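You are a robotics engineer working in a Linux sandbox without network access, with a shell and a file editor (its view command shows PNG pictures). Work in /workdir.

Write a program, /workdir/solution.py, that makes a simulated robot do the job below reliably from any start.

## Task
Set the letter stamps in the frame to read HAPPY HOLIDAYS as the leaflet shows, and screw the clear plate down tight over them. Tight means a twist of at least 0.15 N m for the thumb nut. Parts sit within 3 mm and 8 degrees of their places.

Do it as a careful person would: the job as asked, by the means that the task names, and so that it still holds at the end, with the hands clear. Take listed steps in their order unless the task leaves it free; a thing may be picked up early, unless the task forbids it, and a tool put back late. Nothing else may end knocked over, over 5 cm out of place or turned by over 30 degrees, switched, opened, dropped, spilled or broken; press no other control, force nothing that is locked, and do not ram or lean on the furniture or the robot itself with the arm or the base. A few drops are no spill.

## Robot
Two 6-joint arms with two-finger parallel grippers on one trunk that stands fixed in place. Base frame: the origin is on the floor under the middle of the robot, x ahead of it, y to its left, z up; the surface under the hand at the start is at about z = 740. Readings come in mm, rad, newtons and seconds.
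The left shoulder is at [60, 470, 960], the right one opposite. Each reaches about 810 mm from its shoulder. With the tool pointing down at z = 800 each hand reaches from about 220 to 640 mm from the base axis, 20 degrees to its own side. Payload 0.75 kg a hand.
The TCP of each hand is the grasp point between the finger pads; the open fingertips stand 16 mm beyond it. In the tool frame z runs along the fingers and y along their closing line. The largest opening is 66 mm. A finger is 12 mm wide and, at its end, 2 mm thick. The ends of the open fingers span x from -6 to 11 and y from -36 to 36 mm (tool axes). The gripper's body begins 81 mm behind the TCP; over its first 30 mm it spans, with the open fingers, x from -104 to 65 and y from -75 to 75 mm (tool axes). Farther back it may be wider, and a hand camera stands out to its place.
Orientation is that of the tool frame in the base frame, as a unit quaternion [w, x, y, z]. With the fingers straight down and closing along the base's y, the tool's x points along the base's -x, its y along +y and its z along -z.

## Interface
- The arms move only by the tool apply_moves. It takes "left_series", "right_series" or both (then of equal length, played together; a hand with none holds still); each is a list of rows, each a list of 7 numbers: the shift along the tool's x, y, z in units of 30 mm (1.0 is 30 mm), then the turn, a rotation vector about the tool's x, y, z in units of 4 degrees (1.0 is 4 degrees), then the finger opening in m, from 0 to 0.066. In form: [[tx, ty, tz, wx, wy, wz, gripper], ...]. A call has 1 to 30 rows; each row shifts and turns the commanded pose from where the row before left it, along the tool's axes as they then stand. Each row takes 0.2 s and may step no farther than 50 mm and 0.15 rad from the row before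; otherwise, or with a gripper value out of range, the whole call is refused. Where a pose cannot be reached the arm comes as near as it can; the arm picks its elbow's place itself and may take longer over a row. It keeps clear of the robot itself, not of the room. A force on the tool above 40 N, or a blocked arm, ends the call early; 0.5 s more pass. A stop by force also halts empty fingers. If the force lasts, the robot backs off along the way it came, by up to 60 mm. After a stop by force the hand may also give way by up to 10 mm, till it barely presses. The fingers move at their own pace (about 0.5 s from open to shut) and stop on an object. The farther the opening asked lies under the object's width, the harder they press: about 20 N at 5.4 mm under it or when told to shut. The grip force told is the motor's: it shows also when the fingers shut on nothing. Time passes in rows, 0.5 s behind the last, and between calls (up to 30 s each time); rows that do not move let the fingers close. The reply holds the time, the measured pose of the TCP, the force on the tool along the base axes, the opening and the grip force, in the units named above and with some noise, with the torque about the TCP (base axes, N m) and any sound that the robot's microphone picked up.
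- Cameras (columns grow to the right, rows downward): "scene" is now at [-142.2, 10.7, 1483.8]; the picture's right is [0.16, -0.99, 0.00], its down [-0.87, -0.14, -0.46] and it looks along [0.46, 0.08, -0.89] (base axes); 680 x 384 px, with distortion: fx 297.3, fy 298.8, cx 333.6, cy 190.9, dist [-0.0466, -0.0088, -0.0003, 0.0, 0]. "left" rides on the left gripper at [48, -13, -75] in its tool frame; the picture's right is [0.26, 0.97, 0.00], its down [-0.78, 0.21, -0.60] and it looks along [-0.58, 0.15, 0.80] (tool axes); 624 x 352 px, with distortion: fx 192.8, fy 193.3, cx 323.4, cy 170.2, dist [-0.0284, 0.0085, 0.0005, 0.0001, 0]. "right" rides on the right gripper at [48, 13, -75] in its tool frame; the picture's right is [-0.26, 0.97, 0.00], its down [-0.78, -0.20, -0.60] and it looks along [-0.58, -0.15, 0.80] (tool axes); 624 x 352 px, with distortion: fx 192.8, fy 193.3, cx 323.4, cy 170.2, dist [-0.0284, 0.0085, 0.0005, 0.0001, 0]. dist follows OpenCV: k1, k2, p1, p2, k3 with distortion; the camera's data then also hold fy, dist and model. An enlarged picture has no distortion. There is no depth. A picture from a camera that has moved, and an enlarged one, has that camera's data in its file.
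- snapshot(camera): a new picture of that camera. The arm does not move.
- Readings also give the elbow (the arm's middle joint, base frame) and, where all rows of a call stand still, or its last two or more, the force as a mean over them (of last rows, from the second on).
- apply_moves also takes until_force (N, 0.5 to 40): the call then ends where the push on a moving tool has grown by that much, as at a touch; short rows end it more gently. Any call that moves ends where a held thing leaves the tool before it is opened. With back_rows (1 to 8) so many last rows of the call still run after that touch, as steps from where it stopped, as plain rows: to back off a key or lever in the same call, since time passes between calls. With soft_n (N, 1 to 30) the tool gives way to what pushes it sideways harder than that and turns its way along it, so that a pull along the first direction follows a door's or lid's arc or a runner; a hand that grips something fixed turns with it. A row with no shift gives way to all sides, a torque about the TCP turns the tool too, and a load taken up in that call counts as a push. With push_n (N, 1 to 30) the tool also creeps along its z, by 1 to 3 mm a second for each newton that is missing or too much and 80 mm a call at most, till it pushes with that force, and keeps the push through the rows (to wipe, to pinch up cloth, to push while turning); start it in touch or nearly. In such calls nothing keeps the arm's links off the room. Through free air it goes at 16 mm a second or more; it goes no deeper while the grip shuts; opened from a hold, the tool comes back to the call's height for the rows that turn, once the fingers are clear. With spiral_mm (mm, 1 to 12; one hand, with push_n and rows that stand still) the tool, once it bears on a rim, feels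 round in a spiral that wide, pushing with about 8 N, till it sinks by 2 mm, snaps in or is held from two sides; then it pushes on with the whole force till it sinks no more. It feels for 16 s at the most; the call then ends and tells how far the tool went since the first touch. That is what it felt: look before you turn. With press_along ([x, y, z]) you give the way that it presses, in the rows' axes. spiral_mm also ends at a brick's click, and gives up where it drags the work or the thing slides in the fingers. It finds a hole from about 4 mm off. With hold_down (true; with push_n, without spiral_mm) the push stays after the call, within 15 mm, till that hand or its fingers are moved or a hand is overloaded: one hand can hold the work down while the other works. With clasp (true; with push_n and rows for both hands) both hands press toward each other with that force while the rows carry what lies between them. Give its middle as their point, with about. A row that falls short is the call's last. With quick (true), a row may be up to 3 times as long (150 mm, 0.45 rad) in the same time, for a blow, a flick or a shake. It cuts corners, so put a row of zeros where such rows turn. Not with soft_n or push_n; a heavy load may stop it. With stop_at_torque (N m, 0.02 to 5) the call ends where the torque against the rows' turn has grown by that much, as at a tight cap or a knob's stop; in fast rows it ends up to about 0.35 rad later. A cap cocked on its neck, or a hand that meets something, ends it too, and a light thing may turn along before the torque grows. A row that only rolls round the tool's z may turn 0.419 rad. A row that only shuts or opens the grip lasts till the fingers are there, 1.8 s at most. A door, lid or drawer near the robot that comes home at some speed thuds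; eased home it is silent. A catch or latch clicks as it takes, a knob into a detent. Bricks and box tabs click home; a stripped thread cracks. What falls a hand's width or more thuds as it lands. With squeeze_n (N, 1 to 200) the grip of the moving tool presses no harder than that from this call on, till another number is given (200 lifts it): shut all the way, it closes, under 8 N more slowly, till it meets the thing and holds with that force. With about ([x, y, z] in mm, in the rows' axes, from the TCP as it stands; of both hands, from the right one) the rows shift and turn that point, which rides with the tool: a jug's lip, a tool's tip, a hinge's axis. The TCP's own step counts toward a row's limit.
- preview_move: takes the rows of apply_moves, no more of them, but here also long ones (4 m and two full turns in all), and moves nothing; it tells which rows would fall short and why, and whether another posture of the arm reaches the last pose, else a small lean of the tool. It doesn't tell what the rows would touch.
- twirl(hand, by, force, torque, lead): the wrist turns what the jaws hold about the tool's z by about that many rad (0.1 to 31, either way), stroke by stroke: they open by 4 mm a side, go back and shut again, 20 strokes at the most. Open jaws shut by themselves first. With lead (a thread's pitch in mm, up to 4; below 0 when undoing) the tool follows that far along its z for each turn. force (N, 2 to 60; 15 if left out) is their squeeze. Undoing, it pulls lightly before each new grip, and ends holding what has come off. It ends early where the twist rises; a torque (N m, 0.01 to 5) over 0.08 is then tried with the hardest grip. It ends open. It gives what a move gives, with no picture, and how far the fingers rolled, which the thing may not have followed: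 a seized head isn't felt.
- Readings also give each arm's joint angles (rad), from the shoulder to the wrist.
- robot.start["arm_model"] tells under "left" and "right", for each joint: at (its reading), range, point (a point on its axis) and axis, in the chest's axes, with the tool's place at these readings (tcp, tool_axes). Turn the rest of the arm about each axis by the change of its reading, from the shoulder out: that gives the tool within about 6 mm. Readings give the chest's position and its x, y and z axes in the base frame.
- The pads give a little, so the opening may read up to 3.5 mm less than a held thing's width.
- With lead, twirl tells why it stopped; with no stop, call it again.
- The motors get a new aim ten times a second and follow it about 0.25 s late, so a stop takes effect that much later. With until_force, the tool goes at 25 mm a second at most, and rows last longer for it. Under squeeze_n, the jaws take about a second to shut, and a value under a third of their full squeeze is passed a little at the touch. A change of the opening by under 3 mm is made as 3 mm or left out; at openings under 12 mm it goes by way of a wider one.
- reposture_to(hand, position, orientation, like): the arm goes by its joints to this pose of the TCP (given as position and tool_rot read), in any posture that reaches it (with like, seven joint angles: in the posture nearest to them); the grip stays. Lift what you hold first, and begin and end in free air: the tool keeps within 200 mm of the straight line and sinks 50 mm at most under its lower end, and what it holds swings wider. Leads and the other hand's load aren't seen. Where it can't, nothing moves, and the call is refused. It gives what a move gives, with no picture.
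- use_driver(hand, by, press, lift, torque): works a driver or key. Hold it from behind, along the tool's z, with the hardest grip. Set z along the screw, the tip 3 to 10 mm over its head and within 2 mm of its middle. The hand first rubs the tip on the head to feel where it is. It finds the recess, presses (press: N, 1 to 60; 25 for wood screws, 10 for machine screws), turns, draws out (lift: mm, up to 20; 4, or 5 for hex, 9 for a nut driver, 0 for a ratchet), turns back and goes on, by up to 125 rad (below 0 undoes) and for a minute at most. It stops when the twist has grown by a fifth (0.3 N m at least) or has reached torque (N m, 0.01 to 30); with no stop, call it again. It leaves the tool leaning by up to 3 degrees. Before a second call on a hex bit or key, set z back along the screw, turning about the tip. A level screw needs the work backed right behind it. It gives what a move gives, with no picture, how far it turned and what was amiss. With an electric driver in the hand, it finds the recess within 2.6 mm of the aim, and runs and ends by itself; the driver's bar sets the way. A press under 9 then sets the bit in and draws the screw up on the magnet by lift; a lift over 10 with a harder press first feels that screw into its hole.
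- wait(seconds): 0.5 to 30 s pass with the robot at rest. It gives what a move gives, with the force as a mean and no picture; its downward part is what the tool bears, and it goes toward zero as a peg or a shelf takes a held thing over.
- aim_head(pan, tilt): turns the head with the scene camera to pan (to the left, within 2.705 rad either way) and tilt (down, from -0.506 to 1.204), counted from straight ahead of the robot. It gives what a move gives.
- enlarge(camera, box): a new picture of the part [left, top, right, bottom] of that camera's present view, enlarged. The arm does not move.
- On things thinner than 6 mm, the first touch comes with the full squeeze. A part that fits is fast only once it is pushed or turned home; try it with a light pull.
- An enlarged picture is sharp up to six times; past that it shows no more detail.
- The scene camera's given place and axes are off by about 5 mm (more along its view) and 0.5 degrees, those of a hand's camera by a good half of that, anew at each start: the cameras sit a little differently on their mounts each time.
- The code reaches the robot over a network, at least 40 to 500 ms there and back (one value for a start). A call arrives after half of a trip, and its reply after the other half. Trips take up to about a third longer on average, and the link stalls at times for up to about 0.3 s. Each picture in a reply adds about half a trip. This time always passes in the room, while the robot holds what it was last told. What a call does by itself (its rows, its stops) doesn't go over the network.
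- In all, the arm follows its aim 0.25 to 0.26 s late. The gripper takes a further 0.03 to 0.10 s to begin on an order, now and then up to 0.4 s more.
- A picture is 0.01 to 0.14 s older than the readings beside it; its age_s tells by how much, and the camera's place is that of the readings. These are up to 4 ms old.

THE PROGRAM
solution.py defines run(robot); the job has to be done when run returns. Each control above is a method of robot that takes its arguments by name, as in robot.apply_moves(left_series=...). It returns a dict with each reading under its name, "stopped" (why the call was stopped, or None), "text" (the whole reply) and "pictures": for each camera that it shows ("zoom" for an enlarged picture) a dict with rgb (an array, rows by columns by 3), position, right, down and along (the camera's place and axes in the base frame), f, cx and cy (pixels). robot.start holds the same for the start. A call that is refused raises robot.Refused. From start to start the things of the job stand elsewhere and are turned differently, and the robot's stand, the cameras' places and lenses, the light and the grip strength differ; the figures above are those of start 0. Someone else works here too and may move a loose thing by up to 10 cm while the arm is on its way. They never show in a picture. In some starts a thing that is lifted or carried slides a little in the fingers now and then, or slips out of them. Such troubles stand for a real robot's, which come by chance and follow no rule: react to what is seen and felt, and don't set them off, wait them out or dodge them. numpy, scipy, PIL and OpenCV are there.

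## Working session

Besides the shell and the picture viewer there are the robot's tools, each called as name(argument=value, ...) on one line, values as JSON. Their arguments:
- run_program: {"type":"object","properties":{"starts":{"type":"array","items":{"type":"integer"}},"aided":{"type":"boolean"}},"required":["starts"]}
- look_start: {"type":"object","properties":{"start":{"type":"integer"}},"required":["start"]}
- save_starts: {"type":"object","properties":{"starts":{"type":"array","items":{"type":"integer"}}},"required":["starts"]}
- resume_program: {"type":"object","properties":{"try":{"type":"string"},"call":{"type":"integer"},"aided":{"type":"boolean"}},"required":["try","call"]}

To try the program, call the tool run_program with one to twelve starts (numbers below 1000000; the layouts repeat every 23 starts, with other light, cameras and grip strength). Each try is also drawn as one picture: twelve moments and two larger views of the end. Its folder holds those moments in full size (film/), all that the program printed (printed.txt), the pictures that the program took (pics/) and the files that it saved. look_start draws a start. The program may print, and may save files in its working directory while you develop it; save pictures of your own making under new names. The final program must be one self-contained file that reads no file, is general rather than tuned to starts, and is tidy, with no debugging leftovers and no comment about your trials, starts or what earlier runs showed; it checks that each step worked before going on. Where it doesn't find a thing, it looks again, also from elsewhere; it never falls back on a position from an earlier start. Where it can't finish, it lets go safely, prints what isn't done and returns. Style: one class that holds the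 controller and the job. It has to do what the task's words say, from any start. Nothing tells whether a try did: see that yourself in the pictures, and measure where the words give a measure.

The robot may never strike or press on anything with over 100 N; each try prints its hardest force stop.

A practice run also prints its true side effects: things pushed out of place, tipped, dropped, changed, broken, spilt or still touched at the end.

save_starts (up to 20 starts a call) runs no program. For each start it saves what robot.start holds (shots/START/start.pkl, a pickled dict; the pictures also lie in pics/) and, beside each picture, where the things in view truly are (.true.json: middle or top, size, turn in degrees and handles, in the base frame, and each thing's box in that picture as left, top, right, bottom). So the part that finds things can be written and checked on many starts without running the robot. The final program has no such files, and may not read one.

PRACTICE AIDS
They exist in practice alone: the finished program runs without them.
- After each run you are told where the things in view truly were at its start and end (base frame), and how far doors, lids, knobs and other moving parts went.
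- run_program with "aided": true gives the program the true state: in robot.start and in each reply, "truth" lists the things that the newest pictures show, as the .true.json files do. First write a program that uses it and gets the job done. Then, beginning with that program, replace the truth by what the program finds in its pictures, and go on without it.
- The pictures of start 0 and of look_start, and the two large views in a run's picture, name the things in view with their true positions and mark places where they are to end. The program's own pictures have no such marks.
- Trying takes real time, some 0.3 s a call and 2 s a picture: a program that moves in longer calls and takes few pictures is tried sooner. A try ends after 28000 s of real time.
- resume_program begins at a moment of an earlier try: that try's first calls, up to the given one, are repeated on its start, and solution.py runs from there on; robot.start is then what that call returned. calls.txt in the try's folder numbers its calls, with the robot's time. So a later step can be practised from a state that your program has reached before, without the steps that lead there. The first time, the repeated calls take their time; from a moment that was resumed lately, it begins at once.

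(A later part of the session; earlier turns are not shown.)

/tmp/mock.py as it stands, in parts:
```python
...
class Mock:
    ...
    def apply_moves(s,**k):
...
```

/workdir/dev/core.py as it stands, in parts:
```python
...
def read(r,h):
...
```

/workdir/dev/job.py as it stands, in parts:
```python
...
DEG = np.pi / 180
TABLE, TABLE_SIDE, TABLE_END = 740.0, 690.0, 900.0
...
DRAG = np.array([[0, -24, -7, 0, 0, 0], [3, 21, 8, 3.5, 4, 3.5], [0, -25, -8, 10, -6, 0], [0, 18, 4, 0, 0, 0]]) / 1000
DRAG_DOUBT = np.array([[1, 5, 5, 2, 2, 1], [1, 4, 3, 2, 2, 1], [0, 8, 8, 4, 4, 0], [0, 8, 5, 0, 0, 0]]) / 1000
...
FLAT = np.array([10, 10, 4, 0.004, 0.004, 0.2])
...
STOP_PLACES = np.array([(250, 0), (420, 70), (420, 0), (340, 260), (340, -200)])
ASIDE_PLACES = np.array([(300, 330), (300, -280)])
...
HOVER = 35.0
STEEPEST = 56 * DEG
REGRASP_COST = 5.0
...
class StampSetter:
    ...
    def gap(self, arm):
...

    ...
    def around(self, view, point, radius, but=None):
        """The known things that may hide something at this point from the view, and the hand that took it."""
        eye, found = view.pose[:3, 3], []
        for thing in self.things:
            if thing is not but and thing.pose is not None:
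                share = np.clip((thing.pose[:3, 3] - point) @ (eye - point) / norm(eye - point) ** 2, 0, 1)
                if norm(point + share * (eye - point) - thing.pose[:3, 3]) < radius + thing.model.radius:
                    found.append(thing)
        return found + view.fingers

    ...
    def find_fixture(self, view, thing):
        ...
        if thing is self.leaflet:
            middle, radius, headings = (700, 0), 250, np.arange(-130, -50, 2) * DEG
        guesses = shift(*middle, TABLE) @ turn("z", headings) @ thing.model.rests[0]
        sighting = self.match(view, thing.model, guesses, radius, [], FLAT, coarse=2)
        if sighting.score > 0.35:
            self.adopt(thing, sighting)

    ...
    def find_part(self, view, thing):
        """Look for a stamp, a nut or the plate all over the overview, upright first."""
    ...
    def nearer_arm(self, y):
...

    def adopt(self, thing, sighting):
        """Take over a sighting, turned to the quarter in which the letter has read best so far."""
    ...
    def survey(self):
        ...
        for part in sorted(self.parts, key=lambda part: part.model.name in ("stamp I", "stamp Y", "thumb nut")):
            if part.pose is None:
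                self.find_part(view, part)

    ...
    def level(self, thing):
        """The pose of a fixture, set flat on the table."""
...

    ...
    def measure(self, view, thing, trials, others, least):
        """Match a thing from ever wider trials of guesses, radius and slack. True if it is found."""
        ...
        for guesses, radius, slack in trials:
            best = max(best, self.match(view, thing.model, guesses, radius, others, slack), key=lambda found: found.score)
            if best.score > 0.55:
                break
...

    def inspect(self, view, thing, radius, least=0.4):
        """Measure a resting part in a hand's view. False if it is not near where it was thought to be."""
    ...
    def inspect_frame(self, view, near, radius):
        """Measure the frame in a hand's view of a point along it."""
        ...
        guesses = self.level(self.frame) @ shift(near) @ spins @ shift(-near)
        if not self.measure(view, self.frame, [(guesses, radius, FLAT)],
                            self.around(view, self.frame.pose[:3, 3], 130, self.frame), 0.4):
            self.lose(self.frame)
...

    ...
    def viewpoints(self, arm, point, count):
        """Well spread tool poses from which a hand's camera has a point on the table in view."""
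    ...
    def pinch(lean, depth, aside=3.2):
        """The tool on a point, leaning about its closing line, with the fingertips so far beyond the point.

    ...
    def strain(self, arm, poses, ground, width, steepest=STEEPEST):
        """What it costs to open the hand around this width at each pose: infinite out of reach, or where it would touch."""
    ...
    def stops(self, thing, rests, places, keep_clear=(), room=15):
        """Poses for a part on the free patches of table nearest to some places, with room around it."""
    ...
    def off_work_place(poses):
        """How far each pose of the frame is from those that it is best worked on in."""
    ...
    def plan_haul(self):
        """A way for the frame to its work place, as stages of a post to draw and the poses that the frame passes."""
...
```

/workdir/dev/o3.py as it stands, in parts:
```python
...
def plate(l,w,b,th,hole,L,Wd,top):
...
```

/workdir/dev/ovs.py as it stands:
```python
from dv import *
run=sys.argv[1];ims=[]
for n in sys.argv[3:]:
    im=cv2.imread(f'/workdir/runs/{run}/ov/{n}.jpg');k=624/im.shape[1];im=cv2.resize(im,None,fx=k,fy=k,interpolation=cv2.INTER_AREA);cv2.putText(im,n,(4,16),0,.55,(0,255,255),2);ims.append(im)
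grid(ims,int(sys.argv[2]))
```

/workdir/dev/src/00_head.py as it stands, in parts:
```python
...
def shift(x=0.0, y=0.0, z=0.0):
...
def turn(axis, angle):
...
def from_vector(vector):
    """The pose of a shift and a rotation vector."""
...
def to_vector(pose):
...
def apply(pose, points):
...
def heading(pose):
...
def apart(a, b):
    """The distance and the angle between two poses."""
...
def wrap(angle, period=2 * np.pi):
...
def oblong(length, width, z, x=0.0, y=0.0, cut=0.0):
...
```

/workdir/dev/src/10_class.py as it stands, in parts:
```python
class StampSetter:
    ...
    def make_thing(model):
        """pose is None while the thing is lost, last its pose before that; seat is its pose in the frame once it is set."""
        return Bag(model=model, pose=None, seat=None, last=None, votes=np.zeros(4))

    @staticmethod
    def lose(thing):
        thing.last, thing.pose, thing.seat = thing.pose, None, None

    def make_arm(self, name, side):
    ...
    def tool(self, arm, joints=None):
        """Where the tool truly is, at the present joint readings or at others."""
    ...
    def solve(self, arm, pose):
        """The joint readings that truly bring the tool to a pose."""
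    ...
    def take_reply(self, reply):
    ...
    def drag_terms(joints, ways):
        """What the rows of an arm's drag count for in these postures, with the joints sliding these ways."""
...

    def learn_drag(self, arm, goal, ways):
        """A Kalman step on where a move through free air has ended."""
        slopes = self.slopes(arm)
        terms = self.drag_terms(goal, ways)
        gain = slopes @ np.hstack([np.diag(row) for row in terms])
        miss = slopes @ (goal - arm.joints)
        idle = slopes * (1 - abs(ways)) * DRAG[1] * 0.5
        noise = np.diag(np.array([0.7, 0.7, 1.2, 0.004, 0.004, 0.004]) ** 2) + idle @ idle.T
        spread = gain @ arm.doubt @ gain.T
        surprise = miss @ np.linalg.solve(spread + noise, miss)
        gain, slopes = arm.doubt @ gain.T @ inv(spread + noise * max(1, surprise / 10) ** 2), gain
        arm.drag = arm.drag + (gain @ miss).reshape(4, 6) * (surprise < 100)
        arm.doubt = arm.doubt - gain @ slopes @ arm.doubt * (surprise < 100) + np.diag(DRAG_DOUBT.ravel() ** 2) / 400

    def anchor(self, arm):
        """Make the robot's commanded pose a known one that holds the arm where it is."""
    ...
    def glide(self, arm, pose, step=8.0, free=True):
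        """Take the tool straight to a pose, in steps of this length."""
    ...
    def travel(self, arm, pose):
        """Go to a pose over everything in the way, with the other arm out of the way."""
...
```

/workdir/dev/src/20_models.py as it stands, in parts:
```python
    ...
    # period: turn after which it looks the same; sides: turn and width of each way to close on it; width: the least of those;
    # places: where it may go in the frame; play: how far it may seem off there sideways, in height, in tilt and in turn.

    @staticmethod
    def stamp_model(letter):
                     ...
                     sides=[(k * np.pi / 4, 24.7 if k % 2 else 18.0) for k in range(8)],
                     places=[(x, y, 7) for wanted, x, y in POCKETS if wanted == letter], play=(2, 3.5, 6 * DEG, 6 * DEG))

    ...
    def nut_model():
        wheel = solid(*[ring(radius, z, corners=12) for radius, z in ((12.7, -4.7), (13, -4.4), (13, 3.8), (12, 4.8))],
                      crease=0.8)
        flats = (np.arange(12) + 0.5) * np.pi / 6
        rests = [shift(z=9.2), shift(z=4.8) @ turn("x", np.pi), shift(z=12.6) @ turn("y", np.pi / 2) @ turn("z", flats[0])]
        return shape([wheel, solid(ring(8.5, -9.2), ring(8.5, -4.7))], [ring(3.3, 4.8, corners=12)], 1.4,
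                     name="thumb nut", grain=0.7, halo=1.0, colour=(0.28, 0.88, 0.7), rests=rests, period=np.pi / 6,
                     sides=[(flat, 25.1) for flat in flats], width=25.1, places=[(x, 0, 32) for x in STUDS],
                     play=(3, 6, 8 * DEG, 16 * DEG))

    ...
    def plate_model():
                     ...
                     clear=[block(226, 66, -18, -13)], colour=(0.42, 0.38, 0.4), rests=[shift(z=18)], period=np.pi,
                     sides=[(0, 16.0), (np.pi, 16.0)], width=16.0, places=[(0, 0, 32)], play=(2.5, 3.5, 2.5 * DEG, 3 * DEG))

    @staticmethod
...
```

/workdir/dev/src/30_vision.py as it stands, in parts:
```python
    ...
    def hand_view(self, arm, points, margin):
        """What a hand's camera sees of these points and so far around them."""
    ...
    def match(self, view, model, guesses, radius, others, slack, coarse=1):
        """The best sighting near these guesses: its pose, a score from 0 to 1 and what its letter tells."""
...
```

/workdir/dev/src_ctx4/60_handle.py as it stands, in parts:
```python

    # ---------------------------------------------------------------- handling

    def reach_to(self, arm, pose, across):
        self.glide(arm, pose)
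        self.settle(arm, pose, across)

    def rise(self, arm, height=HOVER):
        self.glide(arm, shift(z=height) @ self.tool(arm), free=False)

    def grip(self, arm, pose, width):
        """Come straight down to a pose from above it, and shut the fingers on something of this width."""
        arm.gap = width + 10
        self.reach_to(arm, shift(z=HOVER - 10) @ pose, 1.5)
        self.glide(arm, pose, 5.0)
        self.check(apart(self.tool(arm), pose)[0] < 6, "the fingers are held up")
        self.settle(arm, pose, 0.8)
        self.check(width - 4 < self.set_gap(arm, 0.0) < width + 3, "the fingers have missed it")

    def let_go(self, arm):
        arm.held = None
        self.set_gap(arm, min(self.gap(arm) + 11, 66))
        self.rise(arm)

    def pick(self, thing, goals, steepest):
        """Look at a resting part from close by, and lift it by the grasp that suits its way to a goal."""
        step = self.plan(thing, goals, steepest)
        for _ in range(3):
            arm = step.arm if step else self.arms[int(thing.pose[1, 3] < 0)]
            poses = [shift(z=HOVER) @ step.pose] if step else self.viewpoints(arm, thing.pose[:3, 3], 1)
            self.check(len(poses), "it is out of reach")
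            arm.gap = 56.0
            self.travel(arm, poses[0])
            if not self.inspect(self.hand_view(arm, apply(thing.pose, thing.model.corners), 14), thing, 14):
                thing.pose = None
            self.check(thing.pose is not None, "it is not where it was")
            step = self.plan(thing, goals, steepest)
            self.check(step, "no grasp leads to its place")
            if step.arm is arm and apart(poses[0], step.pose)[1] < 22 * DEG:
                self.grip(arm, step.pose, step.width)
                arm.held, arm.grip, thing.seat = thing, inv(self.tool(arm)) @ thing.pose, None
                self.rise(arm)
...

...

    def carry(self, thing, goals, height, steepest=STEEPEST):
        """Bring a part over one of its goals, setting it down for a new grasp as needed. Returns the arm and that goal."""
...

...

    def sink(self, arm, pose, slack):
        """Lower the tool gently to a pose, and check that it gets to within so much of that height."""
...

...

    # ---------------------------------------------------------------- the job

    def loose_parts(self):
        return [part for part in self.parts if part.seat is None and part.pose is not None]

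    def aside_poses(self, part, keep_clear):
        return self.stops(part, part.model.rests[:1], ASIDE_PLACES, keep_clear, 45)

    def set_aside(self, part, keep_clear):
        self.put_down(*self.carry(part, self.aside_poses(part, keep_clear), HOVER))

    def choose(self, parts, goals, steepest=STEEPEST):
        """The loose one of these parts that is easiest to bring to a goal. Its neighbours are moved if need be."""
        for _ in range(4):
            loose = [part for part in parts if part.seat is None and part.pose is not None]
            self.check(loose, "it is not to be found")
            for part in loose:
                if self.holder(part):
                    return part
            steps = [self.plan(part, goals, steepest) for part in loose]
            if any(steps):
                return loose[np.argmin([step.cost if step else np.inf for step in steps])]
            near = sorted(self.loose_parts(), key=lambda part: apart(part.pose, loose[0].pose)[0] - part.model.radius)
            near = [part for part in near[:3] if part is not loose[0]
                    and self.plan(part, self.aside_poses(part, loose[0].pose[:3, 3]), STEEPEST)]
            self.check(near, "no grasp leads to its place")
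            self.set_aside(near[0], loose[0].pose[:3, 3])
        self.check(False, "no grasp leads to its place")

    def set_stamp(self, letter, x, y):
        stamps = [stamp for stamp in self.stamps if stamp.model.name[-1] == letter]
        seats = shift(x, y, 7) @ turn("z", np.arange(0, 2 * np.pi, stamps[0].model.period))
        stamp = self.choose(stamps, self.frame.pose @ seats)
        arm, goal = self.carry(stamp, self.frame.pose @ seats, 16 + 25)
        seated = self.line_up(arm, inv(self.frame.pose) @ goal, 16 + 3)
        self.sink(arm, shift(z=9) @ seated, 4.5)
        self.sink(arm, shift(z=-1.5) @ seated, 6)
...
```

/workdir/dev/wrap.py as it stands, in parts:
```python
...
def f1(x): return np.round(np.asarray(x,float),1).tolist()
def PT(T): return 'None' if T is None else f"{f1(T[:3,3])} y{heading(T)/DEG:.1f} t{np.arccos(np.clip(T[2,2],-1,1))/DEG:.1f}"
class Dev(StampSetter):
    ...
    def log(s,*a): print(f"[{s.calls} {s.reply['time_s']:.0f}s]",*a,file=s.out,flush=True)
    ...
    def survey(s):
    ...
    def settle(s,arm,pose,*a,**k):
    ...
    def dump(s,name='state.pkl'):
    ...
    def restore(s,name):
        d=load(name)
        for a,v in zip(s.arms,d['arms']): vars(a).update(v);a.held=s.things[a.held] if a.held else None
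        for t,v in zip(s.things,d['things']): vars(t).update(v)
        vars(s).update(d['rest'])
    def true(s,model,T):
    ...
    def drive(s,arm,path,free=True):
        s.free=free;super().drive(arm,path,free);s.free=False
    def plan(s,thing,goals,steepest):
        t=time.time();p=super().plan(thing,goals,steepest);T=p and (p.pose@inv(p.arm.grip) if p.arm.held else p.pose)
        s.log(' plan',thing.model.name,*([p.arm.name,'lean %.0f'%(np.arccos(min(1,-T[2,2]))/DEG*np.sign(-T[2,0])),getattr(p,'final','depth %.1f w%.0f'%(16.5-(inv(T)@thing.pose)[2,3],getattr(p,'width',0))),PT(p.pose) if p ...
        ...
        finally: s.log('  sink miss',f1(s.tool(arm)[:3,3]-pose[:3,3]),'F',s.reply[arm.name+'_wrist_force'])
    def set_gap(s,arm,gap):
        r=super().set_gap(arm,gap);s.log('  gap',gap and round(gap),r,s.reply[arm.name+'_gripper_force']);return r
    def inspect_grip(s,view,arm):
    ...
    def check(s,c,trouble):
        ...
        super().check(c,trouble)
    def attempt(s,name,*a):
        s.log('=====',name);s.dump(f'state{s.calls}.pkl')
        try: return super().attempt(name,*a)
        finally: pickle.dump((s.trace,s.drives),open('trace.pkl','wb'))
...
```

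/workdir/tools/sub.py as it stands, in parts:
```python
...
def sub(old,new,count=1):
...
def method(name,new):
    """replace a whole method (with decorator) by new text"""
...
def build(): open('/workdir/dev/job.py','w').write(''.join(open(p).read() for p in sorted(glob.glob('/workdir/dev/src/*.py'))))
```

```bash
cd /workdir && cat > /tmp/e2.py <<'EOF'
import sys; sys.path.insert(0,'/workdir/tools')
from sub import *
method('learn_drag','''
    def learn_drag(self, arm, goal, ways):
        """A Kalman step on where a move through free air has ended. A wild miss counts for little."""
        slopes = self.slopes(arm)
        miss = slopes @ (goal - arm.joints)
        effect = slopes @ np.hstack([np.diag(row) for row in self.drag_terms(goal, ways)])
        idle = slopes * (1 - abs(ways)) * DRAG[1] / 2
        noise = np.diag(np.array([0.7, 0.7, 1.2, 0.004, 0.004, 0.004]) ** 2) + idle @ idle.T
        spread = effect @ arm.doubt @ effect.T
        wild = max(1, miss @ inv(spread + noise) @ miss / 10)
        gain = arm.doubt @ effect.T @ inv(spread + noise * wild ** 2)
        arm.drag = arm.drag + (gain @ miss).reshape(4, 6)
        arm.doubt = arm.doubt - gain @ effect @ arm.doubt + np.diag(DRAG_DOUBT.ravel() ** 2) / 400
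''')
sub('''if wanted == letter], play=(2, 3.5, 6 * DEG, 6 * DEG))''','''if wanted == letter], play=(2, 3.5, 6 * DEG, 6 * DEG),
                     descent=(8, -1.5), steepest=STEEPEST)''')
sub('''play=(3, 6, 8 * DEG, 16 * DEG))''','''play=(3, 6, 8 * DEG, 16 * DEG), descent=(0,), steepest=STEEPEST)''')
sub('''places=[(0, 0, 32)], play=(2.5, 3.5, 2.5 * DEG, 3 * DEG))''','''places=[(0, 0, 32)],
                     play=(2.5, 3.5, 2.5 * DEG, 3 * DEG), descent=(8, -1.5), steepest=STEEPEST)''')
sub(''', steepest=STEEPEST)''',''')''',0) if 0 else None
sub('''in height, in tilt and in turn.
''','''in height, in tilt and in turn;
    # descent: the heights over its place that it is lowered to in turn.
''')
sub('''        for thing in self.things:
            self.lose(thing)
        for arm in self.arms:
            self.anchor(arm)''','''        for thing in self.things:
            vars(thing).update(vars(self.make_thing(thing.model)))
        for arm in self.arms:
            self.anchor(arm)''')
sub('''seat=None, last=None, votes''','''seat=None, last=None, misses=0, votes''')
sub('''        thing.last, thing.pose, thing.seat = thing.pose, None, None
''','''        if thing.pose is not None:
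            thing.last, thing.pose, thing.seat = thing.pose, None, None
''')
sub('''seat is its pose in the frame once it is set."""''','''seat is its pose in the frame once it is set.

        misses counts the close looks in a row that did not find it; votes tell for each quarter turn how its letter reads.
        """''')
sub('''            if part.pose is None:
                self.find_part(view, part)''','''            if part.pose is None and part.misses < 2:
                self.find_part(view, part)''')
sub('''            middle, radius, headings = (700, 0), 250, np.arange(-130, -50, 2) * DEG
''','''            middle, radius, headings = (700, 0), 250, np.arange(-130, -50, 2) * DEG
        elif any(part.seat is not None for part in self.parts) and thing is self.frame:
            headings = heading(thing.last) + np.arange(-81, 82, 3) * DEG
''')
s=open('dev/src/20_models.py').read().replace(', steepest=STEEPEST)',')');open('dev/src/20_models.py','w').write(s)
# planner: no 'steepest' argument any more
method('plan','''
    def plan(self, thing, goals):
        """The next step on the cheapest way of a part to one of its goals, by way of the table where need be.

        For a resting part that is an arm and a grasp, for a held part a pose to put it at. None if there is no way.
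        At a goal the part is held by its narrow sides.
        """
        model, ground, holder = thing.model, self.ground(thing), self.holder(thing)
        grasps, widths, prices = self.grasps(model)
        for rests, enough in (([], REGRASP_COST + 1), (model.rests[:1], np.inf), (model.rests, np.inf)):
            poses = np.vstack([goals, self.stops(thing, rests, STOP_PLACES)])
            final = np.arange(len(poses)) < len(goals)
            limits = np.where(final[:, None] & (widths > model.width), 0, STEEPEST)
            costs = np.array([self.strain(arm, poses[:, None] @ grasps, ground, widths, limits) for arm in self.arms])
            values = np.where(final, 0, np.inf)
            for _ in range(4):
                onward = (costs + values[:, None]).min(1) + prices
                values = np.minimum(values, (costs + onward[:, None]).min((0, 2)) + REGRASP_COST)
            if holder:
                limits = np.where(final & (self.gap(holder) > model.width + 2), 0, STEEPEST + 0.1)
                totals = values + self.strain(holder, poses @ inv(holder.grip), ground, self.gap(holder), limits)
                step = Bag(arm=holder, pose=poses[totals.argmin()], final=final[totals.argmin()])
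            else:
                totals = onward + [self.strain(arm, thing.pose @ grasps, ground, widths)
                                   + np.minimum(2 * apart(self.tool(arm), thing.pose @ grasps)[1] + arm.parked, 1)
                                   for arm in self.arms]
                i, k = np.unravel_index(totals.argmin(), totals.shape)
                step = Bag(arm=self.arms[i], pose=thing.pose @ grasps[k], width=widths[k], cost=totals.min())
            if totals.min() < enough:
                return step
        return None
''')
open('dev/src/60_handle.py','w').write('''
    # ---------------------------------------------------------------- handling

    def reach_to(self, arm, pose, across):
        self.glide(arm, pose)
        self.settle(arm, pose, across)

    def rise(self, arm, height=HOVER):
        self.glide(arm, shift(z=height) @ self.tool(arm), free=False)

    def grip(self, arm, pose, width):
        """Come straight down to a pose from above it, and shut the fingers on something of this width."""
        arm.gap = width + 10
        self.reach_to(arm, shift(z=HOVER - 10) @ pose, 1.5)
        self.glide(arm, pose, 5.0)
        self.check(apart(self.tool(arm), pose)[0] < 6, "the fingers are held up")
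        self.settle(arm, pose, 0.9)
        self.check(width - 4 < self.set_gap(arm, 0.0) < width + 3, "the fingers have missed it")

    def let_go(self, arm):
        arm.held = None
        if arm.gap == 0:
            self.set_gap(arm, min(self.gap(arm) + 11, 66))
        self.rise(arm)

    def approach(self, thing, step):
        """Bring a hand over the planned grasp on a resting part, or without one to a view of it. Returns the arm."""
        arm = step.arm if step else self.nearer_arm(thing.pose[1, 3])
        poses = [shift(z=HOVER) @ step.pose] if step else self.viewpoints(arm, thing.pose[:3, 3], 1)
        self.check(len(poses), "it is out of reach")
        self.free_hands()
        arm.gap = 56.0
        self.travel(arm, poses[0])
        return arm

    def look_at(self, view, thing, radius):
        """Measure a resting part in a hand's view; it is lost if it is not there."""
        thing.misses = 0 if self.inspect(view, thing, radius) else thing.misses + 1
        if thing.misses:
            self.lose(thing)
        self.check(not thing.misses, "it is not where it was")

    def look_at_grip(self, arm):
        return self.inspect_grip(self.hand_view(arm, apply(arm.held.pose, arm.held.model.corners), 8), arm)

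    def pick(self, thing, goals):
        """Look at a resting part from close by, and lift it by the grasp that suits its way to a goal."""
        step = self.plan(thing, goals)
        for _ in range(3):
            arm = self.approach(thing, step)
            self.look_at(self.hand_view(arm, apply(thing.pose, thing.model.corners), 14), thing, 14)
            step = self.plan(thing, goals)
            self.check(step, "no grasp leads to its place")
            if step.arm is arm and apart(self.tool(arm), step.pose)[1] < 22 * DEG:
                self.grip(arm, step.pose, step.width)
                arm.held, arm.grip, thing.seat = thing, inv(self.tool(arm)) @ thing.pose, None
                self.rise(arm)
                return self.check(self.look_at_grip(arm), "it is not to be seen in the fingers")
        self.check(False, "no grasp holds good")

    def put_down(self, arm, pose):
        """Set the held part on the table."""
        self.look_at_grip(arm)
        self.reach_to(arm, shift(z=5) @ pose @ inv(arm.grip), 1.2)
        self.glide(arm, shift(z=-2) @ pose @ inv(arm.grip), 2.5, free=False)
        thing = arm.held
        thing.pose = shift(*(thing.pose - pose)[:2, 3]) @ pose
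        self.let_go(arm)

    def free_hands(self):
        """Put what the hands hold on a free patch of table, just as it hangs."""
        for arm in self.arms:
            if arm.held:
                rest = shift(*-arm.held.pose[:3, 3]) @ arm.held.pose
                rest[2, 3] = -apply(rest, arm.held.model.corners)[:, 2].min()
                poses = self.stops(arm.held, [rest], np.vstack([STOP_PLACES, ASIDE_PLACES]), room=25)
                costs = self.strain(arm, poses @ inv(arm.grip), self.ground(arm.held), self.gap(arm), np.pi / 2)
                self.travel(arm, shift(z=HOVER) @ poses[costs.argmin()] @ inv(arm.grip))
                self.put_down(arm, poses[costs.argmin()])

    def carry(self, thing, goals, height):
        """Bring a part over one of its goals, setting it down for a new grasp as needed. Returns the arm and that goal."""
        for _ in range(5):
            if not self.holder(thing):
                self.pick(thing, goals)
            step = self.plan(thing, goals)
            if not step:
                self.free_hands()
                continue
            self.travel(step.arm, shift(z=height if step.final else HOVER) @ step.pose @ inv(step.arm.grip))
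            if step.final:
                return step.arm, step.pose
            self.put_down(step.arm, step.pose)
        self.check(False, "no grasp leads to its place")

    def loose_parts(self):
        return [part for part in self.parts if part.seat is None and part.pose is not None]

    def aside_poses(self, part, keep_clear=()):
        return self.stops(part, part.model.rests[:1], ASIDE_PLACES, keep_clear, 45)

    def set_aside(self, part, keep_clear=()):
        self.put_down(*self.carry(part, self.aside_poses(part, keep_clear), HOVER))

    def choose(self, parts, goals):
        """The loose one of these parts that is easiest to bring to a goal. Its neighbours are moved if need be."""
        loose = [part for part in parts if part.seat is None]
        self.check(loose, "there is none left")
        for part in loose:
            if self.holder(part):
                return part
        for _ in range(4):
            steps = [self.plan(part, goals) for part in loose]
            if any(steps):
                return loose[np.argmin([step.cost if step else np.inf for step in steps])]
            spot = loose[0].pose[:3, 3]
            near = [part for part in self.loose_parts() if part is not loose[0]
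                    and norm(part.pose[:3, 3] - spot) < 70 + part.model.radius and self.plan(part, self.aside_poses(part, spot))]
            if not near:
                break
            self.set_aside(min(near, key=lambda part: norm(part.pose[:3, 3] - spot) - part.model.radius), spot)
        return loose[0]

    # ---------------------------------------------------------------- bringing the frame near

    def draw_frame(self, post, path):
        """Take the frame by a post and draw it along a path, as far as one grasp lasts."""
        ways, leans = np.reshape(np.meshgrid(np.arange(0, 360, 15) * DEG, np.arange(-20, 41, 10) * DEG), (2, -1))
        grasps, ground = shift(post, 0, 7.5) @ turn("z", ways) @ self.pinch(leans, 3.5), self.ground(self.frame)
        costs = np.array([self.strain(arm, path[:, None] @ grasps, ground, 20) for arm in self.arms])
        costs = np.maximum.accumulate(costs, 1)
        pull = np.diff(apply(path[[0, -1]], [post, 0, 0])[:, 0], axis=0)[0]
        sideways = abs((path[len(path) // 2] @ grasps)[:, :3, 0] @ pull / norm(pull))
        i, k = np.unravel_index((np.minimum(costs, 20).mean(1) + 2 * sideways).argmin(), costs[:, 0].shape)
        arm, grasp, path = self.arms[i], grasps[k], path[np.isfinite(costs[i, :, k])]
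        self.check(len(path) > 1, "no hand reaches the post")
        arm.gap = 56.0
        self.travel(arm, shift(z=HOVER + 15) @ path[0] @ grasp)
        self.look_at_post(arm, post, 12)
        path = self.frame.pose @ inv(path[0]) @ path
        self.grip(arm, path[0] @ grasp, 16)
        fine = np.array([a @ from_vector(to_vector(inv(a) @ b) * share) for a, b in zip(path, path[1:]) for share in (0.5, 1)])
        self.lose(self.frame)
        self.drive(arm, self.solve(arm, fine @ grasp), free=False)
        self.adopt(self.frame, Bag(pose=self.tool(arm) @ inv(grasp), votes=0))
        self.let_go(arm)
        self.look_at_post(arm, post, 20)

    def look_at_post(self, arm, post, radius):
        self.inspect_frame(self.hand_view(arm, apply(self.frame.pose, oblong(130, 90, 0, post / 2)), radius), post, radius)

    def haul_frame(self, near_enough):
        """Bring the frame to its work place, first setting aside the parts that are in its way."""
        for _ in range(20):
            if self.off_work_place(self.frame.pose) < near_enough:
                return
            self.free_hands()
            stages = self.plan_haul()
            self.check(stages, "there is no way for the frame")
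            area = np.reshape(np.meshgrid(np.linspace(-115, 115, 24), np.linspace(-45, 45, 10), [0]), (3, -1)).T
            swept = apply(np.vstack([path for _, path in stages]), area).reshape(-1, 3)
            in_way = [part for part in self.loose_parts() if norm(swept[:, :2] - part.pose[:2, 3], axis=1).min() < 25]
            if in_way:
                self.set_aside(in_way[0], swept)
            else:
                self.draw_frame(*stages[0])
        self.check(False, "the frame does not get to its work place")

    # ---------------------------------------------------------------- setting parts in the frame

    @staticmethod
    def seats(model, places):
        spins = turn("z", np.arange(0, 2 * np.pi - 0.01, model.period))
        return (shift(*np.transpose(places))[:, None] @ spins).reshape(-1, 4, 4)

    def seated_at(self, place):
        return next((part for part in self.parts if part.seat is not None and norm(part.seat[:3, 3] - place) < 1), None)

    def look_at_seat(self, arm, thing, seat, radius):
        """Measure the frame around a seat in it, and the part in the fingers if there is one. Returns the view."""
        corners = thing.model.corners
        view = self.hand_view(arm, np.vstack([apply(thing.pose, corners), apply(self.frame.pose @ seat, corners)]), 28)
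        if arm.held:
            self.check(self.inspect_grip(view, arm), "it is not to be seen in the fingers")
        self.inspect_frame(view, seat[0, 3], radius)
        return view

    def line_up(self, arm, seat, height):
        """Hold the part so far above its seat, lined up by eye. Returns the tool's pose with the part seated."""
        for radius, across in ((8, 1.2), (3, 0.6)):
            self.look_at_seat(arm, arm.held, seat, radius)
            seated = self.frame.pose @ seat @ inv(arm.grip)
            distance, angle = apart(self.tool(arm), shift(z=height) @ seated)
            self.check(angle < 15 * DEG, "it has turned in the fingers")
            if distance > 3:
                self.glide(arm, shift(z=height) @ seated, 5.0)
            self.settle(arm, shift(z=height) @ seated, across, 0.6 * across / arm.held.model.radius)
        return seated

    def confirm_seat(self, arm, part):
        """Look at a part on the frame, and count it as set if it sits in one of its seats."""
        self.look_at(self.look_at_seat(arm, part, inv(self.frame.pose) @ part.pose, 5), part, 6)
        seats = self.seats(part.model, part.model.places)
        off = to_vector(inv(self.frame.pose @ seats) @ part.pose)
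        off = np.c_[norm(off[:, :2], axis=1), abs(off[:, 2]), norm(off[:, 3:5], axis=1), abs(off[:, 5])]
        part.seat = next(iter(seats[(off < part.model.play).all(1)]), None)

    def clear_frame(self):
        """Look at each loose part that lies on the frame, and take it off unless it sits in its seat."""
        for part in self.loose_parts():
            if not self.holder(part) and (abs((inv(self.frame.pose) @ part.pose)[:2, 3]) < [120, 50]).all():
                self.confirm_seat(self.approach(part, self.plan(part, self.aside_poses(part))), part)
                if part.seat is None:
                    self.set_aside(part)

    def set_part(self, parts, place):
        """Set one of these parts at a place in the frame, unless one sits there."""
        self.clear_frame()
        if self.seated_at(place):
            return
        if self.plate.seat is None:
            self.haul_frame(70)
        model = parts[0].model
        goals = self.frame.pose @ self.seats(model, [place])
        part = self.choose(parts, goals)
        arm, goal = self.carry(part, goals, model.descent[0] + 28)
        seated = self.line_up(arm, inv(self.frame.pose) @ goal, model.descent[0] + 11)
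        for height in model.descent:
            self.glide(arm, shift(z=height) @ seated, 2.5, free=False)
            self.check(self.tool(arm)[2, 3] - seated[2, 3] < height + 6.3, "it does not go down")
        self.let_go(arm)
        self.confirm_seat(arm, part)
        self.check(self.seated_at(place), "it does not sit right")
''')
open('dev/src/70_job.py','w').write('''
    # ---------------------------------------------------------------- the job

    def find_lost(self):
        """Look for what is missing, with the head camera and then from elsewhere with the hands."""
        for _ in range(3):
            lost = [thing for thing in [self.frame] + self.parts if thing.pose is None]
            if not lost:
                return
            self.survey()
            for part in self.parts:
                if part.pose is None:
                    self.seek(part)
        raise LookupError(f"the {lost[0].model.name} is not to be found")

    def recover(self, afresh):
        """Get the hands clear after a step has gone wrong. To start afresh, they also put down what they hold."""
        for arm in self.arms:
            if not arm.parked and self.tool(arm)[2, 3] < TABLE + 100:
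                self.rise(arm, 20) if arm.held else self.let_go(arm)
        if afresh:
            self.free_hands()

    def attempt(self, step, *arguments):
        """Do a step, and try again where it goes wrong."""
        for tries in range(10):
            try:
                if tries:
                    self.recover(afresh=tries % 4 == 0)
                if step != self.prepare:
                    self.find_lost()
                return step(*arguments)
            except (RuntimeError, self.robot.Refused) as error:
                trouble = error
        raise trouble
''')
build()
s=open('dev/wrap.py').read()
s=s.replace("def plan(s,thing,goals,steepest):","def plan(s,thing,goals):").replace("super().plan(thing,goals,steepest)","super().plan(thing,goals)")
a=s.index("    def sink(");b=s.index("    def set_gap(")
s=s[:a]+'''    def glide(s,arm,pose,step=8.,free=True):
        super().glide(arm,pose,step,free)
        if step==2.5: s.log('  sink miss',f1(s.tool(arm)[:3,3]-pose[:3,3]),'F',s.reply[arm.name+'_wrist_force'])
    def confirm_seat(s,arm,part):
        super().confirm_seat(arm,part);T=inv(s.frame.pose)@part.pose;s.log(' SEAT',part.model.name,part.seat is not None,PT(T))
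    def seek(s,t): s.log(' SEEK',t.model.name,PT(t.last));super().seek(t);s.log(' SOUGHT',PT(t.pose))
'''+s[b:]
s=s.replace("""    def attempt(s,name,*a):
        s.log('=====',name);s.dump(f'state{s.calls}.pkl')
        try: return super().attempt(name,*a)""","""    def attempt(s,step,*a):
        s.log('=====',step.__name__,*[(x[0].model.name if isinstance(x,list) else x) for x in a]);s.dump(f'state{s.calls}.pkl')
        try: return super().attempt(step,*a)""")
s=s.replace("""        for a,v in zip(s.arms,d['arms']): vars(a).update(v);""","""        for a,v in zip(s.arms,d['arms']):
            if v['drag'].shape!=(4,6): v.pop('drag')
            vars(a).update(v);""")
open('dev/wrap.py','w').write(s)
EOF
python3 /tmp/e2.py && cat > solution.py <<'EOF'
import sys; sys.path.insert(0,'/workdir/dev')
from wrap import *
def run(robot):
    S=Dev(robot,1500);S.restore('/workdir/runs/016_start2/state.pkl')
    x=100
    S.attempt(S.set_part,S.nuts,(x,0,32))
    n=S.seated_at((x,0,32));arm=S.arms[1];S.dump('started.pkl');S.log('STARTED')
    def roll(angle,step,**o):
        count=int(abs(angle)/step)+1
        r=S.robot.apply_moves(**{arm.name+'_series':[[0,0,0,0,0,angle/count/(4*DEG),arm.gap/1000]]*count},**o)
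        S.take_reply(r);arm.command=arm.command+[0,0,0,0,0,angle]
        if abs(angle)>0 and arm.gap==0: S.log('roll',round(angle,2),'q',round(arm.joints[5],3),'lag',round(arm.command[5]-arm.joints[5],3),'T',r['right_wrist_torque'][2],r['right_finger_gap'],r['right_gripper_force'],f1((inv(S.frame.pose)@S.tool(arm))[:3,3]),r['stopped'])
        return r['stopped']
    def look():
        v=S.hand_view(arm,apply(n.pose,n.model.corners),35)
        S.inspect_frame(v,x,3);S.inspect(v,n,6);S.log('NUT',PT(inv(S.frame.pose)@n.pose),'frame',PT(S.frame.pose))
    def over():
        h=(inv(S.frame.pose)@n.pose)[2,3]
        T=shift(*(S.frame.pose@[x,0,h+12.5,1])[:3])@turn('y',np.pi)
        return T@turn('z',-2.8-S.solve(arm,T)[5])
    arm.gap=37;S.travel(arm,shift(z=30)@over());look();S.reach_to(arm,over(),1.)
    for k in range(12):
        arm.gap=0;roll(0,.4,squeeze_n=8)
        if not 20<S.gap(arm)<28: S.log('missed');return
        st=roll(2.8-arm.joints[5],.4,stop_at_torque=.08)
        arm.gap=37;roll(0,.4)
        if st: S.anchor(arm)
        roll(-2.8-arm.joints[5],.4)
        look()
        S.settle(arm,over(),1.0,.1)
        if st: break
    S.dump('snug.pkl');S.log('SNUG')
    arm.gap=0;roll(0,.4,squeeze_n=200)
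    for k in range(24):
        roll(.04,.4)
        if k%6==5: look()
    S.dump()
EOF
```

```text
(no output)
```

resume_program(try="016_start2", call=535, aided=true)

```text
start 2: the program crashed; ended at 978 s after 36 calls; force stops 0; side effects: none; picture: runs/022_start2/film.png
truly, at the start (base frame, mm): stamp frame middle [511.0, 9.0, 764.0], turned -135.0 degrees; red letter stamp middle [527.0, 151.0, 755.0], turned 10.0 degrees; red letter stamp middle [600.0, 304.0, 764.0], turned -90.0 degrees; blue letter stamp middle [600.0, 256.0, 764.0], turned -90.0 degrees; green letter stamp middle [676.0, 232.0, 755.0], turned -46.0 degrees; green letter stamp middle [391.0, 246.0, 755.0], turned -71.0 degrees; yellow letter stamp middle [550.0, 304.0, 764.0], turned -90.0 degrees; purple letter stamp middle [550.0, 256.0, 764.0], turned -90.0 degrees; orange letter stamp middle [658.0, 108.0, 755.0], turned -20.0 degrees; pink letter stamp middle [611.0, 150.0, 755.0], turned -73.0 degrees; pink letter stamp middle [500.0, 304.0, 764.0], turned -90.0 degrees; teal letter stamp middle [500.0, 256.0, 764.0], turned -90.0 degrees; brown letter stamp middle [462.0, 437.0, 755.0], turned -149.0 degrees; brown letter stamp middle [686.0, -255.0, 755.0], turned -153.0 degrees; clear keeper plate middle [580.0, -240.0, 774.0], turned -90.0 degrees; thumb nut middle [424.0, -336.0, 747.0], turned 172.0 degrees
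truly, at the end (base frame, mm): stamp frame middle [337.0, 61.0, 764.0], turned -96.0 degrees; red letter stamp middle [359.0, 80.0, 757.0], turned -96.0 degrees; red letter stamp middle [314.0, 32.0, 757.0], turned -95.0 degrees; blue letter stamp middle [316.0, 53.0, 757.0], turned -96.0 degrees; green letter stamp middle [325.0, 136.0, 757.0], turned -96.0 degrees; yellow letter stamp middle [318.0, 73.0, 757.0], turned 84.0 degrees; purple letter stamp middle [321.0, 94.0, 757.0], turned -95.0 degrees; orange letter stamp middle [323.0, 115.0, 757.0], turned 85.0 degrees; pink letter stamp middle [355.0, 38.0, 757.0], turned -96.0 degrees; pink letter stamp middle [357.0, 59.0, 757.0], turned -96.0 degrees; teal letter stamp middle [309.0, -10.0, 757.0], turned -96.0 degrees; brown letter stamp middle [353.0, 17.0, 757.0], turned -96.0 degrees; brown letter stamp middle [312.0, 11.0, 757.0], turned -97.0 degrees; clear keeper plate middle [337.0, 62.0, 786.0], turned -96.0 degrees; thumb nut middle [326.0, -38.0, 789.0], turned 45.0 degrees; thumb nut middle [670.0, -183.0, 747.0], turned -141.0 degrees
Traceback (most recent call last):
  File "solution.py", line 29, in run
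    look()
    ~~~~^^
  File "solution.py", line 16, in look
    S.inspect_frame(v,x,3);S.inspect(v,n,6);S.log('NUT',PT(inv(S.frame.pose)@n.pose),'frame',PT(S.frame.pose))
    ~~~~~~~~~~~~~~~^^^^^^^
  File "/workdir/dev/job.py", line 915, in inspect_frame
    self.check(self.frame.pose is not None, "the frame is not where it was")
    ~~~~~~~~~~^^^^^^^^^^^^^^^^^^^^^^^^^^^^^^^^^^^^^^^^^^^^^^^^^^^^^^^^^^^^^^
  File "/workdir/dev/wrap.py", line 78, in check
    super().check(c,trouble)
    ~~~~~~~~~~~~~^^^^^^^^^^^
  File "/workdir/dev/job.py", line 210, in check
    raise RuntimeError(trouble)
RuntimeError: the frame is not where it was
```

```bash
cd /workdir; grep -v " m[0-9]* \(thumb\|frame\)" runs/022_start2/log.txt | cut -c1-170 | head -100; cat runs/022_start2/printed.txt
```

```text
[0 908s] ===== set_part thumb nut (100, 0, 32)
[0 908s]  plan thumb nut right lean -30 depth 3.5 w25  [0.53, -0.26, 0.61, -0.37, 0.77, -2.4] 0.2s
[0 908s]  plan thumb nut right lean -10 depth 3.5 w25  [0.27, -0.89, 1.81, 0.29, 0.6, 1.62] 0.1s
[0 908s]  plan thumb nut right lean -10 depth 3.5 w25  [0.27, -0.89, 1.81, 0.29, 0.6, 1.62] 0.1s
[2 912s]  plan thumb nut right lean -10 depth 3.5 w25  [0.26, -0.88, 1.8, 0.29, 0.62, 1.48] 0.1s
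[3 914s]   settle 0 [0.6, -0.1, 1.5] -> [0.6, -0.1, 1.5] 0.23
[4 916s]   settle 0 [0.0, 0.5, 1.0] -> [0.0, 0.5, 1.0] 0.25
[5 918s]   gap 0.0 24.4 28.9
[7 920s]   grip True [0.6, -0.2, 11.2] moved [0.1, -0.4, -0.9] [0.5, -0.3, 0.1]
[7 920s]  plan thumb nut right lean -10 True [332.1, -42.3, 789.7] y143.4 t0.1 [1.04, -0.51, 0.89, -0.03, 1.35, -0.17] 0.1s
[10 928s]   grip True [0.6, -0.2, 11.3] moved [0.0, -0.0, 0.1] [0.3, -0.4, 0.6]
[11 931s]   settle 0 [-0.6, -0.3, -1.2] -> [-0.6, -0.3, -1.2] 0.26
[12 931s]   grip True [0.6, -0.2, 11.4] moved [-0.1, -0.0, 0.1] [0.2, 0.0, -0.3]
[13 932s]   settle 1 [-0.8, 0.3, -0.9] -> [0.2, 0.3, 0.1] 0.25
[14 934s]   sink miss [-0.3, -0.0, 2.1] F [1.6, 4.7, 4.4]
[15 935s]   gap 35 35.4 0.0
[17 937s]  SEAT thumb nut False [99.0, 1.0, 31.7] y-120.5 t10.3
[17 937s] !!! TROUBLE it does not sit right
[18 940s]  plan thumb nut right lean -7 depth 3.5 w25  [1.07, -0.63, 1.12, -0.13, 1.09, -0.06] 0.3s
[20 942s]  SEAT thumb nut True [99.5, 0.4, 32.9] y-119.7 t0.3
[20 942s] STARTED
[22 949s] NUT [100.2, -0.8, 32.0] y-120.3 t0.7 frame [342.9, 55.8, 757.3] y-96.6 t0.1
[24 952s]   settle 1 [0.7, 0.7, 1.6] -> [0.1, -0.6, -1.8] 0.58
[26 959s] roll 5.6 q 2.784 lag 0.016 T 0.0 24.8 6.8 [99.6, -1.3, 45.6] None
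[29 964s] NUT [100.1, -0.5, 32.6] y-108.4 t0.6 frame [342.6, 56.0, 757.1] y-96.9 t0.1
[31 967s]   settle 2 [-1.5, -0.1, -0.8] -> [0.3, 0.3, -0.7] 0.62
[33 974s] roll 5.59 q 2.788 lag 0.015 T 0.03 25.6 8.1 [100.4, -0.9, 45.4] None
[36 978s] !!! TROUBLE the frame is not where it was
Traceback (most recent call last):
  File "solution.py", line 29, in run
    look()
    ~~~~^^
  File "solution.py", line 16, in look
    S.inspect_frame(v,x,3);S.inspect(v,n,6);S.log('NUT',PT(inv(S.frame.pose)@n.pose),'frame',PT(S.frame.pose))
    ~~~~~~~~~~~~~~~^^^^^^^
  File "/workdir/dev/job.py", line 915, in inspect_frame
    self.check(self.frame.pose is not None, "the frame is not where it was")
    ~~~~~~~~~~^^^^^^^^^^^^^^^^^^^^^^^^^^^^^^^^^^^^^^^^^^^^^^^^^^^^^^^^^^^^^^
  File "/workdir/dev/wrap.py", line 78, in check
    super().check(c,trouble)
    ~~~~~~~~~~~~~^^^^^^^^^^^
  File "/workdir/dev/job.py", line 210, in check
    raise RuntimeError(trouble)
RuntimeError: the frame is not where it was
```

```bash
cd /workdir && grep " m[0-9]* " runs/022_start2/log.txt | cut -c1-150 | tail -14; cd dev && python3 ovs.py 022_start2 2 8 9 12 13 15 16 17 | tail -3
```

```text
[10 928s]   m3 thumb nut 0.56 [333.4, -45.5, 817.1] y142.9 t0.7 d [-0.0, -0.1, -0.1] 0.8 TRUE [330.0, -40.0, 816.0] -36.0
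[10 928s]   m4 frame 0.65 [343.3, 55.9, 757.6] y-96.6 t0.0 d [-0.3, -1.2, 0.1] 0.0 TRUE [338.0, 62.0, 764.0] -96.0
[12 931s]   m5 thumb nut 0.55 [332.6, -43.6, 801.4] y143.7 t0.2 d [0.0, 0.0, -0.1] 0.4 TRUE [329.0, -38.0, 801.0] -35.0
[12 931s]   m6 frame 0.61 [343.1, 56.0, 757.4] y-96.6 t0.0 d [-2.8, 0.4, -0.1] 1.5 TRUE [338.0, 62.0, 764.0] -96.0
[17 937s]   m7 frame 0.63 [343.0, 55.6, 757.6] y-96.6 t0.0 d [-0.1, -0.4, 0.1] 0.1 TRUE [338.0, 61.0, 764.0] -96.0
[17 937s]   m8 thumb nut 0.53 [331.8, -43.5, 790.4] y143.4 t0.2 d [0.5, -0.2, -1.1] 0.4 TRUE [328.0, -38.0, 790.0] -36.0
[17 937s]   m9 thumb nut 0.57 [332.6, -42.9, 789.3] y142.9 t10.3 d [1.2, 0.4, -2.3] 15.6 TRUE [328.0, -38.0, 790.0] -36.0
[20 942s]   m10 frame 0.90 [343.1, 55.8, 757.6] y-96.6 t0.2 d [0.1, 0.2, 0.1] 0.2 TRUE [338.0, 61.0, 764.0] -96.0
[20 942s]   m11 thumb nut 0.71 [332.0, -43.2, 790.2] y143.6 t0.5 d [-0.6, -0.3, 0.9] 9.9 TRUE [328.0, -38.0, 790.0] -36.0
[22 949s]   m12 frame 0.88 [342.9, 55.8, 757.3] y-96.6 t0.1 d [-2.8, 0.3, -0.2] 1.5 TRUE [338.0, 61.0, 764.0] -96.0
[22 949s]   m13 thumb nut 0.69 [330.5, -43.7, 789.4] y143.0 t0.7 d [-0.9, -0.1, -0.0] 0.8 TRUE [328.0, -38.0, 790.0] -36.0
[29 964s]   m14 frame 0.82 [342.6, 56.0, 757.1] y-96.9 t0.1 d [-2.9, 0.6, -0.4] 1.2 TRUE [337.0, 61.0, 764.0] -96.0
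[29 964s]   m15 thumb nut 0.71 [330.1, -43.4, 789.7] y154.7 t0.6 d [-0.5, -0.1, 0.6] 11.7 TRUE [327.0, -38.0, 790.0] 5.0
[36 978s]   m16 frame 0.16 [351.2, 54.0, 756.9] y-100.8 t0.0 d [6.0, -1.6, -0.6] 2.4 TRUE [337.0, 61.0, 764.0] -96.0[ WARN:0@0.596] global loadsave.cpp:275 findDecoder imread_('/workdir/runs/022_start2/ov/17.jpg'): can't open/read file: check file path/integrity
Traceback (most recent call last):
  File "/workdir/dev/ovs.py", line 4, in <module>
    im=cv2.imread(f'/workdir/runs/{run}/ov/{n}.jpg');k=624/im.shape[1];im=cv2.resize(im,None,fx=k,fy=k,interpolation=cv2.INTER_AREA);cv2.putText(im,n,(4,16),0,.55,(0,255,255),2);ims.append(im)
                                                           ^^^^^^^^
AttributeError: 'NoneType' object has no attribute 'shape'
```

```bash
cd /workdir/dev && python3 ovs.py 022_start2 2 5 9 11 14 15 16
```

```text
(no output)
```

View /workdir/view/a.png

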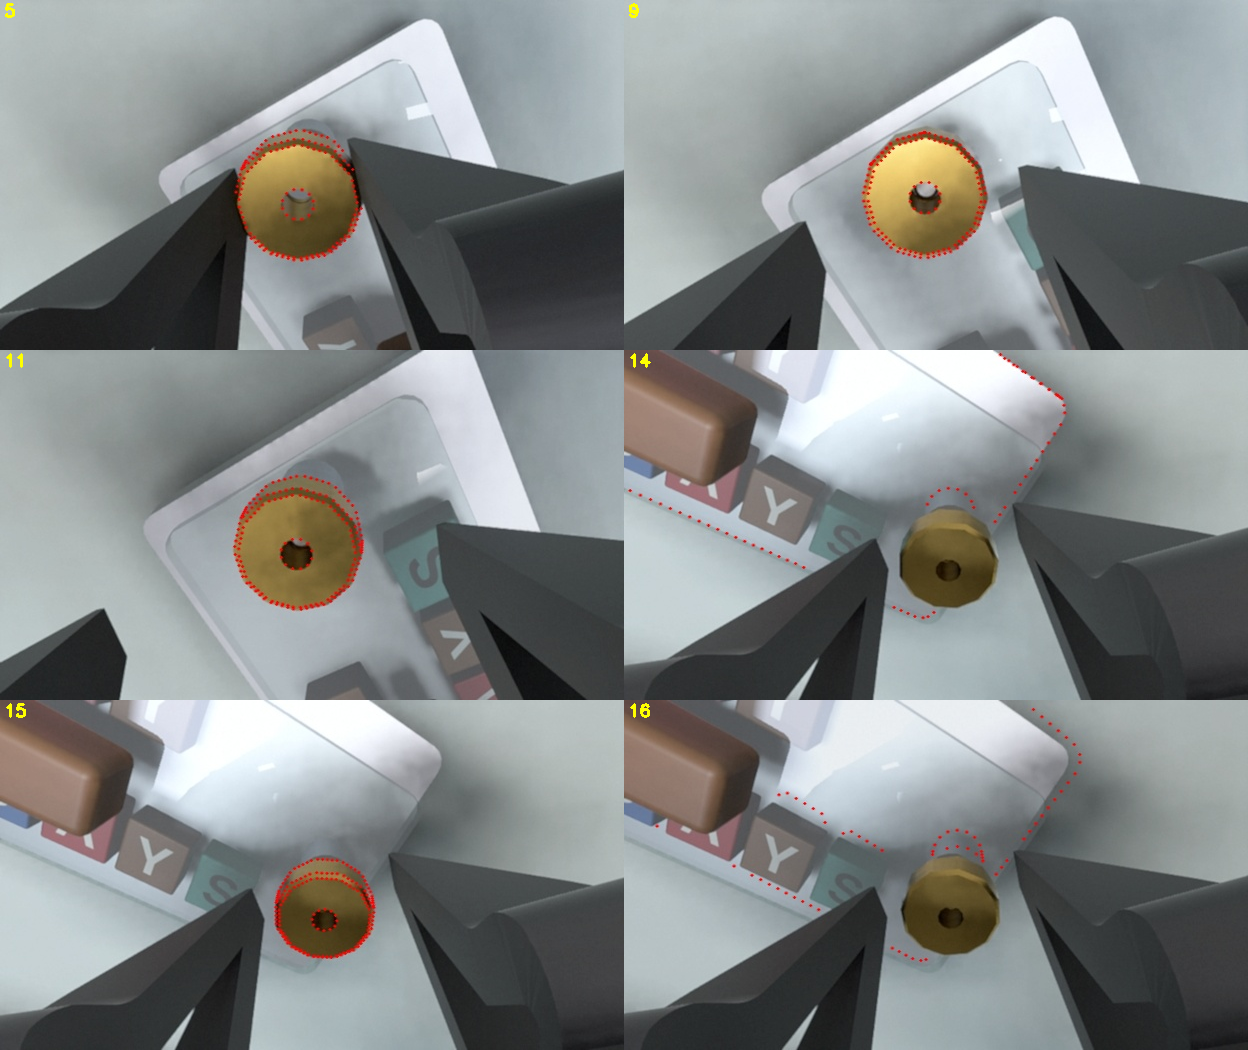

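```bash
cd /workdir && cat > /tmp/e3.py <<'EOF'
import sys; sys.path.insert(0,'/workdir/tools')
from sub import *
sub('''            best = max(best, self.match(view, thing.model, guesses, radius, others, slack), key=lambda found: found.score)
''','''            sighting = self.match(view, thing.model, guesses, radius, others, slack)
            if sighting.score > best.score + 0.08:
                best = sighting
''')
sub('''        if not self.measure(view, self.frame, [(guesses, radius, FLAT)],
                            self.around(view, self.frame.pose[:3, 3], 130, self.frame), 0.4):''',
'''        trials = [(guesses, radius, FLAT), (self.level(self.frame)[None], 0, FLAT), (guesses, radius + 8, FLAT)]
        if not self.measure(view, self.frame, trials, self.around(view, self.frame.pose[:3, 3], 130, self.frame), 0.4):''')
sub('''((12.7, -4.7), (13, -4.4), (13, 3.8), (12, 4.8))''','''((12.5, -4.7), (12.8, -4.4), (12.8, 3.8), (11.8, 4.8))''')
sub('''[(flat, 25.1) for flat in flats], width=25.1''','''[(flat, 24.7) for flat in flats], width=24.7''')
sub('''shift(z=12.6) @''','''shift(z=12.4) @''')
build()
s=open('solution.py').read()
s=s.replace("S.inspect_frame(v,x,3);S.inspect(v,n,6)","S.inspect(v,n,6)").replace("n.model.corners),35)","n.model.corners),14)")
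s=s.replace("""        h=(inv(S.frame.pose)@n.pose)[2,3]
        T=shift(*(S.frame.pose@[x,0,h+12.5,1])[:3])@turn('y',np.pi)""","""        T=shift(*n.pose[:3,3]+[0,0,12.5])@turn('y',np.pi)""").replace(",'frame',PT(S.frame.pose))",",S.true(S.frame.model,S.frame.pose),S.true(n.model,n.pose))")
open('solution.py','w').write(s)
EOF
python3 /tmp/e3.py
```

```text
(no output)
```

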